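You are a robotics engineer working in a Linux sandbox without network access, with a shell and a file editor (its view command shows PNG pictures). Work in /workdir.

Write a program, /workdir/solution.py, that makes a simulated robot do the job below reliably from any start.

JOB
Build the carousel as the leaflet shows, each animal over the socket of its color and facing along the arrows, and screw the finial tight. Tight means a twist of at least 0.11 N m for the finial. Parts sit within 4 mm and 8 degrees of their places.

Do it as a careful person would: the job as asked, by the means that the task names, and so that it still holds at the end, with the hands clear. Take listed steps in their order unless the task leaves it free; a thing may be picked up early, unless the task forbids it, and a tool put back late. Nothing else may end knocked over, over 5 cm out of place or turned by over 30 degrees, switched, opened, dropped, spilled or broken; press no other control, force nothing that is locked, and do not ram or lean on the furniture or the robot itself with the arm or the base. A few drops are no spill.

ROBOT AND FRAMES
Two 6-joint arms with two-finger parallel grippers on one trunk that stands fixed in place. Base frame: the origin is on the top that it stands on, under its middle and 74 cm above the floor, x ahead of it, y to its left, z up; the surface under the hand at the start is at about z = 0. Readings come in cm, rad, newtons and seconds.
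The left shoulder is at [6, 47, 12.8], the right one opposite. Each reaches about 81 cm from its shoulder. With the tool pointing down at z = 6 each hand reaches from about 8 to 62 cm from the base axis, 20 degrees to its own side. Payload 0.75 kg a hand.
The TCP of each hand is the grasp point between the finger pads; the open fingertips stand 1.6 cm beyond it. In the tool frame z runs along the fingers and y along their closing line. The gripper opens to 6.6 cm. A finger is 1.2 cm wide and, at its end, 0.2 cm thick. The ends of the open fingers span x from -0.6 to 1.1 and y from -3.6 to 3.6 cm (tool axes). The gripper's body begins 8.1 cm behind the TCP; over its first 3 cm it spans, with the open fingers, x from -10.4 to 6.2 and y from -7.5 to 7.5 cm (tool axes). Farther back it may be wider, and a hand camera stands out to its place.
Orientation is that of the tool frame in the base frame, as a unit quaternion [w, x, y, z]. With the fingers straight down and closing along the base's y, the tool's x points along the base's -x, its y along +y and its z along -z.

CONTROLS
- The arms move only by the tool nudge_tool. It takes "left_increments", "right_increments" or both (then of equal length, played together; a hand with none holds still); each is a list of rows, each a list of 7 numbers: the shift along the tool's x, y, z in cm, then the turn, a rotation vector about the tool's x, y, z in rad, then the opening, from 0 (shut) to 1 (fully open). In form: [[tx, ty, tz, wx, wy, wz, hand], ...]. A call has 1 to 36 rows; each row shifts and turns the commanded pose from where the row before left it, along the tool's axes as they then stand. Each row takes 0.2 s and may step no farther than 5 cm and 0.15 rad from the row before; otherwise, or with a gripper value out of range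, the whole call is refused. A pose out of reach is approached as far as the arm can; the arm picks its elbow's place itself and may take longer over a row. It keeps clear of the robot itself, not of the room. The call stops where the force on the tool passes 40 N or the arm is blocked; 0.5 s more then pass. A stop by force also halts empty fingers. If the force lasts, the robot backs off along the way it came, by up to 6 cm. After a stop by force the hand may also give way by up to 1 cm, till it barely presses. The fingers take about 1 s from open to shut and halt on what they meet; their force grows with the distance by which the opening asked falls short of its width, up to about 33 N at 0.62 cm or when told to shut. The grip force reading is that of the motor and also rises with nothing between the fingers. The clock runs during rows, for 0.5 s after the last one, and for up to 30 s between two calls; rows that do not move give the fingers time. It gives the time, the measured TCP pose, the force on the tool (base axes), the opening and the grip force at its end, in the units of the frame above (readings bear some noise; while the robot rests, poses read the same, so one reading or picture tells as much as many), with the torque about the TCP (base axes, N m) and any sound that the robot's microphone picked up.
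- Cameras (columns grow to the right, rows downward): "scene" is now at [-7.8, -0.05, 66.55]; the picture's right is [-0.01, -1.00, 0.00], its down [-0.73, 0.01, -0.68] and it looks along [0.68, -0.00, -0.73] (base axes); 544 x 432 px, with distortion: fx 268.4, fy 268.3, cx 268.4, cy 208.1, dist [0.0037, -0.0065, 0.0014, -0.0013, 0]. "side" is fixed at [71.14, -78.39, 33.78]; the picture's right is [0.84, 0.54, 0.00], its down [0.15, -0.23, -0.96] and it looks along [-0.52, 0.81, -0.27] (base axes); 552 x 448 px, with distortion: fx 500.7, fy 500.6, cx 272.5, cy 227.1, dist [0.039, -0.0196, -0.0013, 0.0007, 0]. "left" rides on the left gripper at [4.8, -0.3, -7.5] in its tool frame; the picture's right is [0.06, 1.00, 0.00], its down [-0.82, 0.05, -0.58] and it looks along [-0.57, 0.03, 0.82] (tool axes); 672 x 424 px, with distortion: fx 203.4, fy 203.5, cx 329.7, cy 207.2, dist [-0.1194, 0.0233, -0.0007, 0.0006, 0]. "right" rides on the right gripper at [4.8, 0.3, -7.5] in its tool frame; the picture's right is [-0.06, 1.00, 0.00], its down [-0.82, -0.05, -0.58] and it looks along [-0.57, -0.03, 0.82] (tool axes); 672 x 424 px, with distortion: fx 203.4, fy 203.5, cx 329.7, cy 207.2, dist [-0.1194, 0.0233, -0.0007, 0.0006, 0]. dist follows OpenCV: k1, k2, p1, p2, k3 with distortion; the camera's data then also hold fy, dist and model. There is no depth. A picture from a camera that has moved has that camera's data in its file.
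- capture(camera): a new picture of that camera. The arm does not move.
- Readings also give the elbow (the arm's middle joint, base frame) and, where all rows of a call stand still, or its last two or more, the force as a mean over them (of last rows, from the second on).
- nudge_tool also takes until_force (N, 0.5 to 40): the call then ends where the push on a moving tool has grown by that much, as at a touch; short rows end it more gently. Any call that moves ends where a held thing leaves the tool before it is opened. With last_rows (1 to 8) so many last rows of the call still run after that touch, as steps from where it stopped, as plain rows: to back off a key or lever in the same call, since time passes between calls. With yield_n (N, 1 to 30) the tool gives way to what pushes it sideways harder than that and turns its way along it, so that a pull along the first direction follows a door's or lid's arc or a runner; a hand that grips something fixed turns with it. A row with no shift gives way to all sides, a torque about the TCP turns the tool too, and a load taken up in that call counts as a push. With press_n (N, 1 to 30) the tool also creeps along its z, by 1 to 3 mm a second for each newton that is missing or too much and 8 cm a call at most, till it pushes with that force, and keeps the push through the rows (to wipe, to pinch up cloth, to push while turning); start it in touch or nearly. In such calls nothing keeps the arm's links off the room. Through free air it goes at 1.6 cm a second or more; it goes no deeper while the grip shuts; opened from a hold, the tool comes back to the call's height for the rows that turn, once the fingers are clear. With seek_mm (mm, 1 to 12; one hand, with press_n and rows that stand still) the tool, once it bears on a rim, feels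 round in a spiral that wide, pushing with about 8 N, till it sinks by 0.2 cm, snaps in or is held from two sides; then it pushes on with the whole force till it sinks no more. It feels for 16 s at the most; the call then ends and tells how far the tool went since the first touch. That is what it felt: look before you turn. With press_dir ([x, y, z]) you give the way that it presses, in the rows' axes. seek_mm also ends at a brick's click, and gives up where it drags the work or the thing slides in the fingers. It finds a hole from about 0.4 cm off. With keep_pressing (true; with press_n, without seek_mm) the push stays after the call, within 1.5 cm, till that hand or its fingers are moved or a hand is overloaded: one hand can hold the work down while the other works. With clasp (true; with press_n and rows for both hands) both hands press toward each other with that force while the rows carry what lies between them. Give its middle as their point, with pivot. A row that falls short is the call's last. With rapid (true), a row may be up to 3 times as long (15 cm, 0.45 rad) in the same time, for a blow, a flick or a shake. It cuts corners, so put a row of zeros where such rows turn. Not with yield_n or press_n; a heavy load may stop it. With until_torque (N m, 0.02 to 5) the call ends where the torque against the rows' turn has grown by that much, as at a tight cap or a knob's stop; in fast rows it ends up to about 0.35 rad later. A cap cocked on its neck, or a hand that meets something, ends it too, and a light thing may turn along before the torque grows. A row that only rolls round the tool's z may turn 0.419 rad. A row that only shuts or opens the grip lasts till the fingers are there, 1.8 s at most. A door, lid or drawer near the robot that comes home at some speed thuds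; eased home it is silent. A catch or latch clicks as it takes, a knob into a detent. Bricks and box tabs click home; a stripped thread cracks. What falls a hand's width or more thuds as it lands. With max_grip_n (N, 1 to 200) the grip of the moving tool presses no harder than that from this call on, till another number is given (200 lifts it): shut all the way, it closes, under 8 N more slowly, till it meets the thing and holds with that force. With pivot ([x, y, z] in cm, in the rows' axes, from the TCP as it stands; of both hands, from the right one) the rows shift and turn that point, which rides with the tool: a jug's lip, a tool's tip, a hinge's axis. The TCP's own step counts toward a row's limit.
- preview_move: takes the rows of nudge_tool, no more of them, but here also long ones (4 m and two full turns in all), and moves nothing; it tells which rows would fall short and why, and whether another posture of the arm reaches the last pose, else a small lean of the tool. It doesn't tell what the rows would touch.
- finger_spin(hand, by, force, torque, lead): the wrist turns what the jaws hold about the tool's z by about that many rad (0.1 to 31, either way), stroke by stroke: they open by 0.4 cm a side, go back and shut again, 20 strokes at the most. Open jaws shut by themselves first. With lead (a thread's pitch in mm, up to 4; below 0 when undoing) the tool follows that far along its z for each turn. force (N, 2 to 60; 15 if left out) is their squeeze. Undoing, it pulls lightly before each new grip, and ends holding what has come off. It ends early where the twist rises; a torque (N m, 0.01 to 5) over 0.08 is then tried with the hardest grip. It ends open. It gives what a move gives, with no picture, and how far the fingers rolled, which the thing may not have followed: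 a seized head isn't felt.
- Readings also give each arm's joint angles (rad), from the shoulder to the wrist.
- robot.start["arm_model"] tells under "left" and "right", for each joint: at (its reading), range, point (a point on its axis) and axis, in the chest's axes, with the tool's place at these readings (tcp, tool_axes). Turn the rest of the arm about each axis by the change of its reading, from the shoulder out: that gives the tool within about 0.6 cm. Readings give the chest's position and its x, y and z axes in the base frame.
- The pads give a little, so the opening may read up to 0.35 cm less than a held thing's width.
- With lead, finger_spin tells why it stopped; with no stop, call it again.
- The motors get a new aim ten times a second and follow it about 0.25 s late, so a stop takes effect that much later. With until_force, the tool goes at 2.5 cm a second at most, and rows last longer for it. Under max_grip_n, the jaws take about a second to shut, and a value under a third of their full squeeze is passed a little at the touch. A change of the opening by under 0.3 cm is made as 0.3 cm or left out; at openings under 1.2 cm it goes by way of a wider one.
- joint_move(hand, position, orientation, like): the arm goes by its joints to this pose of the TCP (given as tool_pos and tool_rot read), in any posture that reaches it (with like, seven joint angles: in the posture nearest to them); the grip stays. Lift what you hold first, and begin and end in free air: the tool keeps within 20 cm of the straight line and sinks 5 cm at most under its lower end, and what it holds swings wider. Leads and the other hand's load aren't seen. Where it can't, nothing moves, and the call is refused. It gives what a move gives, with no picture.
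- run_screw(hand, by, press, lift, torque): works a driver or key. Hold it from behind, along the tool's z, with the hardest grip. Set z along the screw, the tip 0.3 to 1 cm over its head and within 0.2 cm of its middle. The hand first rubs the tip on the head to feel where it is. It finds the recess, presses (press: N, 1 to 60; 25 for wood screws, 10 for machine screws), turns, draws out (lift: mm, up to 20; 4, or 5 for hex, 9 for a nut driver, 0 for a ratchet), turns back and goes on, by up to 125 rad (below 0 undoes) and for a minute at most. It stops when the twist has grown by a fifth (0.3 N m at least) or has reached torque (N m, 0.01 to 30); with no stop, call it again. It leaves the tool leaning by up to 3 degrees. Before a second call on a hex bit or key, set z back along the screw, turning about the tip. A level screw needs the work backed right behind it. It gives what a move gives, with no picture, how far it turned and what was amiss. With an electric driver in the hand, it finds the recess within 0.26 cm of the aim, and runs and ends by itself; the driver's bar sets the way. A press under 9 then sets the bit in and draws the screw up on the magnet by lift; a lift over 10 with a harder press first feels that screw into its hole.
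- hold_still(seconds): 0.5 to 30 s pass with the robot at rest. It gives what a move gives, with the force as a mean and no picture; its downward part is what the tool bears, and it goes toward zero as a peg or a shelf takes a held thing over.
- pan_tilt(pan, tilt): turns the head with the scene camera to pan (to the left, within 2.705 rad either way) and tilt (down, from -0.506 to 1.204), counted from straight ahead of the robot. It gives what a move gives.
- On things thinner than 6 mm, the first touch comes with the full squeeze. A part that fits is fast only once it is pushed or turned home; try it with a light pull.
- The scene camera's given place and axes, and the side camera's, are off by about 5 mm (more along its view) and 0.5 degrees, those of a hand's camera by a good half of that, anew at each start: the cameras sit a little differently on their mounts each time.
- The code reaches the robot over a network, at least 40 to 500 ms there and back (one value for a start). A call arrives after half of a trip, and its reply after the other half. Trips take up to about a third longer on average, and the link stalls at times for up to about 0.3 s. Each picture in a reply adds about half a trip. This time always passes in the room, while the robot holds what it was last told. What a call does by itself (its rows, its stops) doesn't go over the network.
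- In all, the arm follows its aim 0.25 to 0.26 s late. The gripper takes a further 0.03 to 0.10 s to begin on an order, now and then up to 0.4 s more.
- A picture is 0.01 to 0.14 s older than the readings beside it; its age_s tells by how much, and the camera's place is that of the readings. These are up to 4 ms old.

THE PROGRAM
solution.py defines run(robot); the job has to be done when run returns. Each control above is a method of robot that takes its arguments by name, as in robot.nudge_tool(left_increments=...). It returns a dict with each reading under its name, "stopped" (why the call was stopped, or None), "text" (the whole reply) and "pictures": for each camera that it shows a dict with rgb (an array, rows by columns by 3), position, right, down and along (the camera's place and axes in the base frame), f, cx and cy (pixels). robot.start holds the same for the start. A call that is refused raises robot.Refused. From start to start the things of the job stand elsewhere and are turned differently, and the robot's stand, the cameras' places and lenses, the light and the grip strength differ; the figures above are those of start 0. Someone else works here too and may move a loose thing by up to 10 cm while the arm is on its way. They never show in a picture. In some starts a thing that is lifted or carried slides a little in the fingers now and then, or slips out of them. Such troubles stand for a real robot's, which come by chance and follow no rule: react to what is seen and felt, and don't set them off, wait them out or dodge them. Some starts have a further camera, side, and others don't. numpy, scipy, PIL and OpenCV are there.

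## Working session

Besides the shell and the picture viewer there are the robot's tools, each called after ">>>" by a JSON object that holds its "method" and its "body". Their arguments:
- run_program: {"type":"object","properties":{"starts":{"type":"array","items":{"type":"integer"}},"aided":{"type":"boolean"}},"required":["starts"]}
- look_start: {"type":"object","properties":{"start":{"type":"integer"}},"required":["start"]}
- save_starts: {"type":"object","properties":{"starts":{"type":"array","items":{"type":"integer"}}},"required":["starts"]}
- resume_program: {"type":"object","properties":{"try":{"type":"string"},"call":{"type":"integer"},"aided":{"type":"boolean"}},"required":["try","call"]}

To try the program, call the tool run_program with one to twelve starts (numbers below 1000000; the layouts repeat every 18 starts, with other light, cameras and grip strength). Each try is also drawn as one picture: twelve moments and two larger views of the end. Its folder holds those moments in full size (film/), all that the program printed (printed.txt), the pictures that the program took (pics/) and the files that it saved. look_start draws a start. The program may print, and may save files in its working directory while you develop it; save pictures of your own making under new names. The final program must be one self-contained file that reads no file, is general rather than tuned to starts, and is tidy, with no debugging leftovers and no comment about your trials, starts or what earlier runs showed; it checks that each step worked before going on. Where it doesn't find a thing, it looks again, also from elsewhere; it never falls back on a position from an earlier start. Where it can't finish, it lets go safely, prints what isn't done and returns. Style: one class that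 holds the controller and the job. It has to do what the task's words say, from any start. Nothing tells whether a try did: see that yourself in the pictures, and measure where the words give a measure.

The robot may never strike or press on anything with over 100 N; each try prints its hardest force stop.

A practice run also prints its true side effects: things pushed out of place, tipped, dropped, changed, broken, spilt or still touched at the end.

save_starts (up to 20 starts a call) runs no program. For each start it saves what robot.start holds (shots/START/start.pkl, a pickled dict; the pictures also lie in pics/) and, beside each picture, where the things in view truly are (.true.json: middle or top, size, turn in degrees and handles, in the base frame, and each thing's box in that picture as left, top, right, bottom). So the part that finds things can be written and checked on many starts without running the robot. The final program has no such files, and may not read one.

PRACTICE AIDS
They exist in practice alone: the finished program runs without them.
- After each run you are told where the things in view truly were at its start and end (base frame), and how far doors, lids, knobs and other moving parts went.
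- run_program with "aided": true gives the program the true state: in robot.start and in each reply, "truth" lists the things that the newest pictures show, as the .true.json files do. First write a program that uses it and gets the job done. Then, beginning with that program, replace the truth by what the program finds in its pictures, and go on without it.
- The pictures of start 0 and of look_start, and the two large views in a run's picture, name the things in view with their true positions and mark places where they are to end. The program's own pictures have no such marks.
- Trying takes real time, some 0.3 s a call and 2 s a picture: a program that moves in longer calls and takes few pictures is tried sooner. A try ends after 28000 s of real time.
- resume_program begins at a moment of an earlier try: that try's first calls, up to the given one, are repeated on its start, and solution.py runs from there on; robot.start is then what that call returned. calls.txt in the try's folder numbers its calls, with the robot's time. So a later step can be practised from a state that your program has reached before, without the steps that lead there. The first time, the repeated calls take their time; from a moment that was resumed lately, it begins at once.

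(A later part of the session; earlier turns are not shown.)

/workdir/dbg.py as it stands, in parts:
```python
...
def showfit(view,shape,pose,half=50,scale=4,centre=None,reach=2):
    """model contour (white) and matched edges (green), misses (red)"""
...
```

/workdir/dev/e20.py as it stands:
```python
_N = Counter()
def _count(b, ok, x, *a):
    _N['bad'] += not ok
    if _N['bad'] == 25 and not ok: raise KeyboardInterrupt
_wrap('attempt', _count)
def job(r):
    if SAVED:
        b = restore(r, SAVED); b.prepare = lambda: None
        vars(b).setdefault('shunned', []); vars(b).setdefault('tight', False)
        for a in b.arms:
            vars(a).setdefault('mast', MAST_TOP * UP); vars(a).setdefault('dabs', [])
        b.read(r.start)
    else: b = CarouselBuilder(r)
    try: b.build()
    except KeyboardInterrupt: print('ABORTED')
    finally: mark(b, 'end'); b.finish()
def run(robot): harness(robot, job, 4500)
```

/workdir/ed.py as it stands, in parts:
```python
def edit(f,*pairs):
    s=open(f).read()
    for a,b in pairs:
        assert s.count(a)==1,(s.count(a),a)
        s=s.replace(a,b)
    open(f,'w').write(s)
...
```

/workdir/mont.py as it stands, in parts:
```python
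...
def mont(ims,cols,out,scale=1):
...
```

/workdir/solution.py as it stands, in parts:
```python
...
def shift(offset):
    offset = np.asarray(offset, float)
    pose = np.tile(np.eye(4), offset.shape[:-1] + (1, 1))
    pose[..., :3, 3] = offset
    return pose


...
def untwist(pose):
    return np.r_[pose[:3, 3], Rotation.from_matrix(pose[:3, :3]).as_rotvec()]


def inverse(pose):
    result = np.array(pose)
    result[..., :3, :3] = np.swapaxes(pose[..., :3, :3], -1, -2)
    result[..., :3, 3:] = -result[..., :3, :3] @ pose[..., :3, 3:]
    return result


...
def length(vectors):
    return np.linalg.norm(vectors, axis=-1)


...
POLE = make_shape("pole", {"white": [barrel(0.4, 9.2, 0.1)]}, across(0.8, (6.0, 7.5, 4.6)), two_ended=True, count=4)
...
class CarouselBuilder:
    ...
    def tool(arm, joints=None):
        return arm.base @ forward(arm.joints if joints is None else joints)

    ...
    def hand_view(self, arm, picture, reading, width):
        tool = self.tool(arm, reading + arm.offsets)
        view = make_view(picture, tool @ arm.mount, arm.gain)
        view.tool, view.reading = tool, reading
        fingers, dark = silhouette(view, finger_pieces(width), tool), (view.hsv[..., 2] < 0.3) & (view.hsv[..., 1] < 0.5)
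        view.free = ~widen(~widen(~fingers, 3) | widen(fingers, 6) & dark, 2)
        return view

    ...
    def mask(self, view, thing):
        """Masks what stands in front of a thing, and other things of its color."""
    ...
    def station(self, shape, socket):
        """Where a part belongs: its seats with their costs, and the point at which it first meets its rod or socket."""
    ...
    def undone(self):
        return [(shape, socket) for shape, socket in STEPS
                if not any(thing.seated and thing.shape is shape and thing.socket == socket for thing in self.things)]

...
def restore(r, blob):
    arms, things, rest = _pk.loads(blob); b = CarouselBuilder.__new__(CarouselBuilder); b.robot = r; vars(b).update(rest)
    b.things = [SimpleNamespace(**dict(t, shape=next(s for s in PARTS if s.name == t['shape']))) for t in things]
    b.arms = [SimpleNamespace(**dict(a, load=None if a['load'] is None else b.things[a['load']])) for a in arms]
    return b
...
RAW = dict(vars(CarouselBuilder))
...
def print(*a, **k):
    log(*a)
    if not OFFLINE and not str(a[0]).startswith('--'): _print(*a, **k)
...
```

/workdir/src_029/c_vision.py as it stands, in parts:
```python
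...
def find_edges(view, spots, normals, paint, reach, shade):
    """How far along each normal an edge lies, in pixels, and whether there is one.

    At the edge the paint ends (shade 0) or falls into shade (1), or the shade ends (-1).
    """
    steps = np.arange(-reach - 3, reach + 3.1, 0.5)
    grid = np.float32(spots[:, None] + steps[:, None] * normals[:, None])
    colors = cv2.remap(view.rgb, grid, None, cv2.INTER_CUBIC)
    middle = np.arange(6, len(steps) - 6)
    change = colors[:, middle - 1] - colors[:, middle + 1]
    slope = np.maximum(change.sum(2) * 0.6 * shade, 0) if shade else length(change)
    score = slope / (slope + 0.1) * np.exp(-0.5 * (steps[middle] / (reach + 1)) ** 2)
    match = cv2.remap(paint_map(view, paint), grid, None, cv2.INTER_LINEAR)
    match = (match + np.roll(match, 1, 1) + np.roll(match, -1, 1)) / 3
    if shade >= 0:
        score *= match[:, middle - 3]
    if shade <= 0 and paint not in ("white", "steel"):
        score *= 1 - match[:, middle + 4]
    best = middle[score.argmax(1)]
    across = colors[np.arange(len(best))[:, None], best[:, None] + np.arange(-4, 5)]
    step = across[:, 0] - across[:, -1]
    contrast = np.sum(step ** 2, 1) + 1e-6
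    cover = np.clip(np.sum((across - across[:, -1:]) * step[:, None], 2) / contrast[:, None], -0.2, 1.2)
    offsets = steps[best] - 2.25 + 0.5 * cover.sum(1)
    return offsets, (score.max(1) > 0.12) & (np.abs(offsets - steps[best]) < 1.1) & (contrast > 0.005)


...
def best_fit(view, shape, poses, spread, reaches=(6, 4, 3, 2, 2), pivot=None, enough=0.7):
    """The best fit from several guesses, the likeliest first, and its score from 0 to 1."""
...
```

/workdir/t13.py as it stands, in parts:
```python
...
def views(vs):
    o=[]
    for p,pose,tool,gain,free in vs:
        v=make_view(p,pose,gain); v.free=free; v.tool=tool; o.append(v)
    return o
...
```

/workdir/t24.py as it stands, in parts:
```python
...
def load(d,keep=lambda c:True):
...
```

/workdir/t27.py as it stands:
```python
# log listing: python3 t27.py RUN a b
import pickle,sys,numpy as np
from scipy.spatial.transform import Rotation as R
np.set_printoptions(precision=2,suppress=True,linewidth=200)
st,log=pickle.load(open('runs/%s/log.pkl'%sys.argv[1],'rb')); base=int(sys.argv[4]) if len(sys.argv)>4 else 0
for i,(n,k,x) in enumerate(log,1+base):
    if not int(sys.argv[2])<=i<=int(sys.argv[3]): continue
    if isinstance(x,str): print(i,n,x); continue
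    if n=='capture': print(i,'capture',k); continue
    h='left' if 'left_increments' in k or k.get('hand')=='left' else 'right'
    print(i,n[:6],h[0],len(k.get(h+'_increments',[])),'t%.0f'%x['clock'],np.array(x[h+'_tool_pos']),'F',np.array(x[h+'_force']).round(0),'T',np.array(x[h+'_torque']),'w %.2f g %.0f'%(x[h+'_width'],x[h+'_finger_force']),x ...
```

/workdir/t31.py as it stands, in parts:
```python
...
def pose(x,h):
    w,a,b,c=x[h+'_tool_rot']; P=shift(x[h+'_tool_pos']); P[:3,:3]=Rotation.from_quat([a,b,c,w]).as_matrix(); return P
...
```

View /workdir/v/a.png

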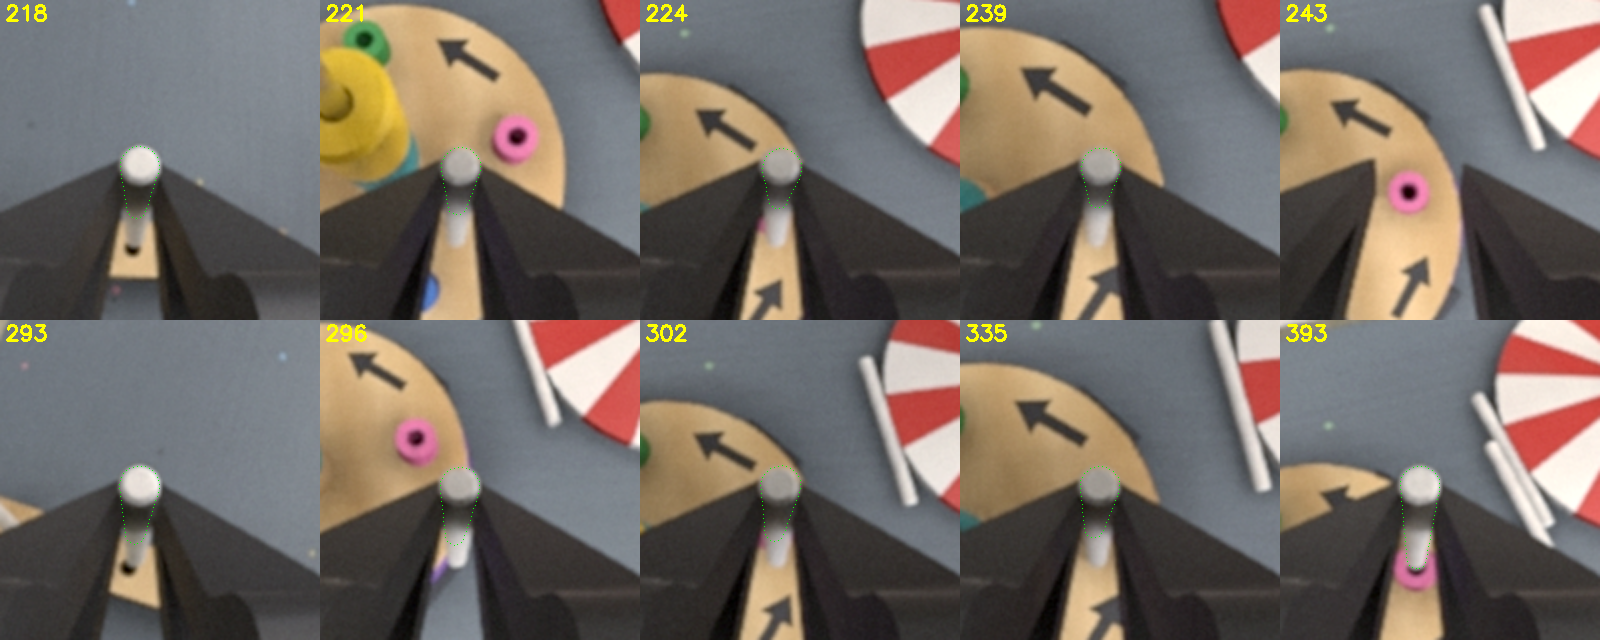

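```bash
cd /workdir && ls runs | grep -c start; grep -h "Setback" runs/02[2-9]_*/printed.txt | sed 's/stopped in row.*//' | sort | uniq -c | sort -rn | head -40; grep -l "slipped" runs/*/printed.txt; python3 t27.py 029_start20 818 846 | cut -c1-150
```

```text
85
     61 Setback: the short bead is not in view
     22 Setback: the left arm stopped: 
     22 Setback: the canopy does not go in
     21 Setback: the long bead does not go in
     20 Setback: the pole is not in view
     19 Setback: the short bead does not go in
     14 Setback: the short bead is no longer where it was
     14 Setback: the short bead does not show in its place
     13 Setback: the pole does not go in
     12 Setback: the right arm stopped: 
     11 Setback: the long bead is not in view
     11 Setback: the crown ring does not go in
      9 Setback: no way to take the finial to its place
      8 Setback: the snail does not go in
      8 Setback: the finial does not go in
      7 Setback: the teal drum does not go in
      6 Setback: the left arm stopped: short of its goal
      6 Setback: the duck does not go in
      4 Setback: the rabbit does not go in
      4 Setback: the platform does not go in
      4 Setback: the finial is not in view
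      4 Setback: something is in the way of the left hand
      3 Setback: the teal drum is no longer where it was
      2 Setback: the yellow drum does not go in
      2 Setback: the whale does not go in
      2 Setback: the pole does not show in its place
      1 Setback: the yellow drum is no longer where it was
      1 Setback: the whale does not show in its place
      1 Setback: the washer does not show in its place
      1 Setback: the washer does not go in
      1 Setback: the snail does not show in its place
      1 Setback: the short bead has slipped out of the hand
      1 Setback: the rabbit has slipped out of the hand
      1 Setback: the rabbit does not show in its place
      1 Setback: the platform is no longer where it was
      1 Setback: the platform has slipped out of the hand
      1 Setback: the finial has slipped out of the hand
      1 Setback: the finial does not show in its place
      1 Setback: the fingers have missed the short bead
      1 Setback: the fingers have missed the rabbit
runs/022_start0/printed.txt
runs/023_start4/printed.txt
runs/024_start1/printed.txt
runs/024_start2/printed.txt
runs/024_start7/printed.txt
818 capture {'camera': 'right'}
819 capture {'camera': 'scene'}
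820 nudge_ r 16 t1376 [ 28.42 -46.66  26.84] F [4. 1. 3.] T [ 0.04 -0.12 -0.04] w 4.13 g 0   
821 nudge_ l 31 t1383 [27.09  9.56 14.61] F [ 0.  1. -2.] T [-0.11  0.03 -0.21] w 6.60 g 0 stopped in row 31 (left hand): the force on the tool passed
822 joint_ l 0 t1384 [27.07  9.48 14.25] F [-2.  3.  2.] T [0.11 0.06 0.16] w 6.60 g 0   
823 nudge_ l 3 t1385 [27.05  9.39 16.55] F [ 1. -1. -5.] T [-0.16 -0.07 -0.15] w 6.60 g 0   
824 capture {'camera': 'scene'}
825 nudge_ l 4 t1387 [26.02  9.81  9.44] F [ 0. -1.  3.] T [ 0.12 -0.02  0.2 ] w 6.60 g 0   
826 capture {'camera': 'left'}
827 nudge_ l 36 t1395 [24.26  5.05  9.47] F [-0. -1.  3.] T [0.13 0.04 0.17] w 6.60 g 0   
828 capture {'camera': 'left'}
829 nudge_ l 36 t1404 [24.03 12.16 36.06] F [-1. 10. -7.] T [-0.17 -0.02 -0.13] w 6.60 g 0   
830 nudge_ l 8 t1407 [25.32 -0.11 13.2 ] F [ 0. -1. -4.] T [-0.16  0.14 -0.13] w 6.60 g 0 stopped in row 8 (left hand): the force on the tool passed i
831 joint_ l 0 t1408 [25.34 -0.19 13.13] F [  1. -10.   2.] T [ 0.19 -0.1   0.17] w 6.60 g 0   
832 nudge_ l 3 t1409 [25.33 -0.08 15.43] F [ 0. -3. -4.] T [-0.19  0.11 -0.14] w 6.60 g 0   
833 capture {'camera': 'scene'}
834 nudge_ l 4 t1411 [24.68  2.55  9.66] F [  1. -12.  -2.] T [0.17 0.04 0.12] w 6.60 g 0   
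835 capture {'camera': 'left'}
836 nudge_ l 27 t1418 [26.7  10.43 10.13] F [-0. -1.  4.] T [ 0.12 -0.02  0.17] w 6.60 g 0   
837 capture {'camera': 'left'}
838 nudge_ l 23 t1423 [26.22  9.75  9.69] F [-2.  3.  0.] T [ 0.16 -0.12  0.09] w 6.60 g 0   
839 capture {'camera': 'left'}
840 nudge_ l 30 t1431 [27.33 46.39 25.96] F [ 4. -2.  3.] T [ 0.05 -0.22  0.04] w 6.60 g 0   
841 nudge_ r 31 t1438 [27.7  -2.81 16.09] F [-2. -5.  3.] T [-0.04 -0.25  0.02] w 6.60 g 0 stopped in row 31 (right hand): the force on the tool passe
842 joint_ r 0 t1439 [27.7  -2.8  16.12] F [-1. -6.  5.] T [ 0.08 -0.04 -0.05] w 6.60 g 0   
843 nudge_ r 3 t1440 [27.53 -2.78 17.69] F [ 1.  0. -5.] T [ 0.16 -0.11  0.11] w 6.60 g 0   
844 capture {'camera': 'scene'}
845 nudge_ r 6 t1443 [27.84 -2.97 15.42] F [-2. -5.  3.] T [ 0.02 -0.26 -0.08] w 6.60 g 0 stopped in row 6 (right hand): the force on the tool passed 
846 joint_ r 0 t1444 [27.86 -2.96 15.46] F [-1. -1.  2.] T [-0.14 -0.09 -0.31] w 6.60 g 0   
```

```bash
cd /workdir && UPTO=850 timeout 500 python3 t24.py 029_start20 | tail -c 300; cat dev/*.py | grep -n "def restore" -A22 | head -60; cat t49.py
```

```text
), (781, 'head'), (784, 'grasp'), (789, 'feel'), (791, 'feel'), (794, 'feel'), (814, 'feel'), (818, 'insert'), (819, 'head'), (824, 'head'), (826, 'views_of'), (828, 'views_of'), (833, 'head'), (835, 'views_of'), (837, 'views_of'), (839, 'views_of'), (844, 'head'), (848, 'head'), (850, 'views_of')]
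432:def restore(r, blob):
433-    arms, things, rest = _pk.loads(blob); b = CarouselBuilder.__new__(CarouselBuilder); b.robot = r; vars(b).update(rest)
434-    b.things = [SimpleNamespace(**dict(t, shape=next(s for s in PARTS if s.name == t['shape']))) for t in things]
435-    b.arms = [SimpleNamespace(**dict(a, load=None if a['load'] is None else b.things[a['load']])) for a in arms]
436-    return b
437-MARKS = {}
438-def mark(b, label):
439-    n = BASE_CALL + len(b.robot.log); MARKS[n] = snapshot(b); print('--', label, 'call', n, 't', b.robot.last.get('clock'), flush=True)
440-    if not hasattr(type(b.robot.r), 'offline'): _pk.dump(MARKS, open('marks.pkl', 'wb'))
441-SIDE={'left':1.,'right':-1.}
442-LIM=np.array([[-3.05,3.05],[-1.81,1.22],[0.035,3.1],[-3.05,3.05],[-1.83,2.199],[-3.05,3.05]])
443-def fk(h,q):
444-    s=SIDE[h]; R=rz(-s*q[0])@ry(q[1]); p=np.array([6,47*s,12.8])+R@[5.955,0,30]; e=p
445-    R=R@ry(q[2]); p=p+R@[0,0,30]; w=p
446-    R=R@rz(-s*q[3])@ry(q[4])@rz(-s*q[5])
447-    return p+R@[0,0,19.99],R,e,w
448-def ik(h,p,R,flip=False):
449-    s=SIDE[h]; w=np.array(p)-19.99*R[:,2]-[6,47*s,12.8]
450-    yaw=np.arctan2(w[1],w[0]); r=np.hypot(w[0],w[1]); d=np.hypot(r,w[2]); a=np.hypot(5.955,30); off=np.arctan2(5.955,30)
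451-    c=(d*d-a*a-900)/(60*a)
452-    if abs(c)>1: return None
453-    el=np.arccos(c); sh=np.arctan2(r,w[2])-np.arctan2(30*np.sin(el),a+30*np.cos(el))-off
454-    M=(rz(yaw)@ry(sh+el+off)).T@R
from t48 import *
def chain_(k,name):
    b,th,st=prep(k,name); txt=''; t0=time.time()
    for i in range(5):
        try: p=b.plan(th,st)
        except Setback as e: txt+=' FAIL'; break
        txt+='\n    %.1f [%s w%.1f pick %s'%(p.cost,p.arm.name[0],p.width,tdesc(p.arm,p.pose@inverse(p.hold)))
        if p.rest is None: break
        txt+=' -> rest %s lean %.0f]'%(p.rest[:2,3].round(),lean_of(p.rest)/DEG); th.pose=p.rest
    print(k,name,'%.0fs'%(time.time()-t0),txt,flush=True)
if __name__=='__main__':
  for a in sys.argv[1:]:
    k,n=a.split(':'); chain_(int(k),n)
```

```bash
cd /workdir && cat > t63.py <<'E'
# collect held-pole views
import glob,pickle,os,numpy as np
out=[]
for d in sorted(glob.glob('runs/02[3489]_*/views.pkl')):
    V=pickle.load(open(d,'rb'))
    for k,o in enumerate(V):
        if o['by']!='feel': continue
        arms,things,rest=pickle.loads(o['state']); a=next(x for x in arms if x['name']==o['arm'])
        if a['load'] is not None and things[a['load']]['shape']=='pole':
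            if V[k-1]['by']=='grasp': hold0=a['hold']; n=0
            n+=1
            if n in(1,2,3): out.append(dict(o,run=d[5:-10],hold0=hold0,n=n))
    del V
pickle.dump(out,open('pole.pkl','wb')); print(len(out))
E
python3 t63.py; cat > t64.py <<'E'
# refit held poles from the planned hold
import pickle,sys,numpy as np
from solution import *; from dbg import *
import solution as S
P=pickle.load(open('pole.pkl','rb')); ims=[]; R=[]
for o in P:
    b=restore(None,o['state']); arm=next(a for a in b.arms if a.name==o['arm']); v=b.hand_view(arm,o['picture'],o['reading'],o['width'])
    b.look=lambda a:v; b.check_load=lambda a:None; arm.hold=o['hold0']; arm.share=1.0; free=v.free.copy()
    RAW['feel'](b,arm); v.free=free
    Pd=shift([0.35,0,1]); d=untwist(inverse(Pd)@arm.hold@inverse(o['hold0'])@Pd)*[10,10,10,57.3,57.3,57.3]; R.append([*d,arm.share])
    if abs(d[4])>2.5 or arm.share<0.5:
        print(o['run'],o['call'],o['n'],d.round(1),round(arm.share,2))
        im=showfit(v,POLE,v.tool@arm.hold,36,3.3); cv2.putText(im,'%s:%d'%(o['run'][2:3]+o['run'][9:],o['call']),(2,14),0,.5,(0,255,255),1); ims.append(im)
R=np.array(R); print(len(R),'median',np.median(R,0).round(2),'mad',np.median(abs(R-np.median(R,0)),0).round(2))
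if ims: mont(ims[:28],7,'v/a.png')
E
timeout 550 python3 t64.py
```

```text
372
024_start15 236 2 [-1.1  0.5 -0.4  0.  -2.7 -0. ] 0.79
029_start24 218 1 [1.6 0.6 0.3 0.1 8.3 0.1] 0.8
029_start24 293 1 [1.  0.5 0.1 0.3 7.  0.3] 0.8
372 median [-0.13  0.52 -0.25  0.12  0.29  0.13  0.81] mad [0.26 0.11 0.14 0.15 0.33 0.15 0.05]
```

View /workdir/v/a.png

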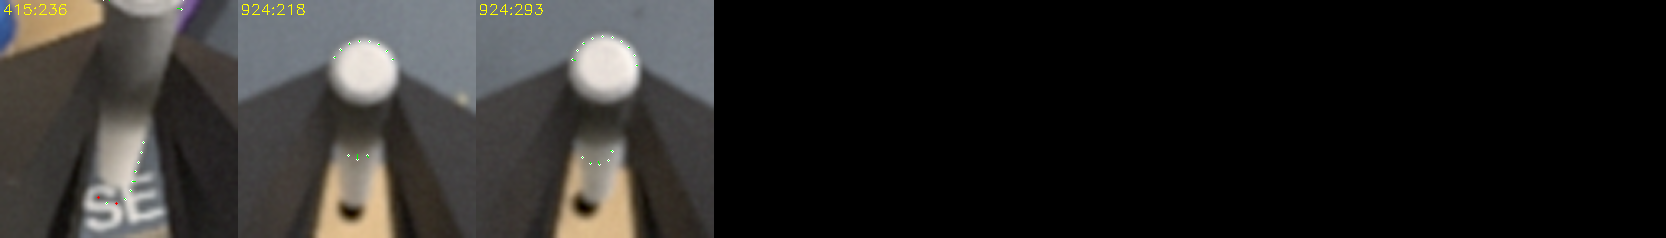

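```bash
cd /workdir && cp solution.py v/sol_old.py && python3 - <<'E'
from ed import *
edit('src/c_vision.py',
("""    slope = np.maximum(change.sum(2) * 0.6 * shade, 0) if shade else length(change)
""","""    slope = np.maximum(change.sum(2) * 0.6 * shade, 0) if shade else length(change)
    if paint == "white":
        slope *= change[..., 2] > 0  # nothing is bluer than white, so a rise outward is only a shadow's end
"""))
E
python3 build.py dev/e20.py; timeout 550 python3 t64.py
cat > t65.py <<'E'
# pole-top sightings and pole verification, old against new code
import glob,pickle,sys,numpy as np,importlib.util
import solution as N
sp=importlib.util.spec_from_file_location('old','v/sol_old.py'); O=importlib.util.module_from_spec(sp); sp.loader.exec_module(O)
R=[];W=[]
for d in sorted(glob.glob('runs/028_*/views.pkl')):
    V=pickle.load(open(d,'rb'))
    for k,o in enumerate(V):
        if o['by'] not in('feel','insert','grasp'): continue
        res=[]
        for M in (O,N):
            b=M.restore(None,o['state']); arm=next(a for a in b.arms if a.name==o['arm'])
            if not b.undone(): break
            shape,socket=b.undone()[0]
            if o['by']=='feel' and socket and shape is not M.POLE and V[k-2]['by']=='grasp' and arm.load and arm.load.shape is shape:
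                v=b.hand_view(arm,o['picture'],o['reading'],o['width']); b.look=lambda a:v; b.check_load=lambda a:None
                M.RAW['feel'](b,arm); M.RAW['track_platform'](b,v); st=b.station(shape,socket); m,sh=M.RAW['sight_mouth'](b,v,st); res.append([*(m-st.mouth)[:2]*10,sh])
            if o['by']=='grasp' and shape is M.POLE:
                v=b.hand_view(arm,o['picture'],o['reading'],o['width']); th=min([t for t in b.things if t.shape is M.POLE and not t.seated],key=lambda t:M.length(t.pose[:2,3]-v.tool[:2,3]))
                p,sh=M.best_fit(b.mask(v,th),shape,M.shift(2.2*M.NEARBY)@th.pose,[0.3,0.3,0.05,0.004,0.004,0.02],(8,5,3,2,2)); res.append([*(p-th.pose)[:2,3]*10,sh])
        if len(res)==2:
            res=np.array(res); (W if o['by']=='grasp' else R).append(res)
            if np.hypot(*(res[0]-res[1])[:2])>0.7 or res[1,2]<0.45<res[0,2]: print(d[5:-10],o['call'],o['by'],res.round(2).tolist())
for X in (R,W): X=np.array(X); print(len(X),np.percentile(X[:,:,2],[2,10,50],axis=0).round(2).tolist())
E
timeout 500 python3 t65.py
```

```text
023_start3 215 1 [-0.5  0.2  0.  -0.1 -1.2 -0.1] 0.49
023_start4 213 1 [-0.5 -0.1  0.  -0.3  0.2 -0.3] 0.35
024_start11 225 1 [2.5 0.3 0.3 0.1 6.  0.1] 0.78
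024_start15 234 1 [-0.5  0.5 -0.1  0.   0.3 -0. ] 0.36
024_start2 238 1 [-0.4  0.2 -0.1  0.2  0.3  0.2] 0.32
028_start13 247 1 [2.4 0.5 0.1 0.2 6.3 0.2] 0.73
028_start14 253 1 [ 0.1  0.1  0.2 -0.3 -0.1 -0.3] 0.48
028_start4 195 1 [ 0.4 -0.4  0.3 -0.1  0.1 -0.2] 0.35
028_start9 244 1 [1.9 0.5 0.2 0.2 7.3 0.2] 0.66
372 median [-0.15  0.55 -0.24  0.12  0.26  0.13  0.77] mad [0.24 0.12 0.15 0.14 0.31 0.14 0.06]
028_start16 432 feel [[-0.0, 0.03, 0.67], [0.33, -0.12, 0.37]]
028_start4 260 grasp [[-0.66, 1.14, 0.54], [-0.78, 1.2, 0.42]]
028_start9 707 feel [[0.8, 0.71, 0.72], [0.76, 0.72, 0.44]]
107 [[0.0, 0.0], [0.0, 0.0], [0.8, 0.79]]
44 [[0.53, 0.47], [0.56, 0.51], [0.69, 0.66]]
```

```bash
cd /workdir && timeout 550 python3 t64.py > /dev/null
```

```text
(no output)
```

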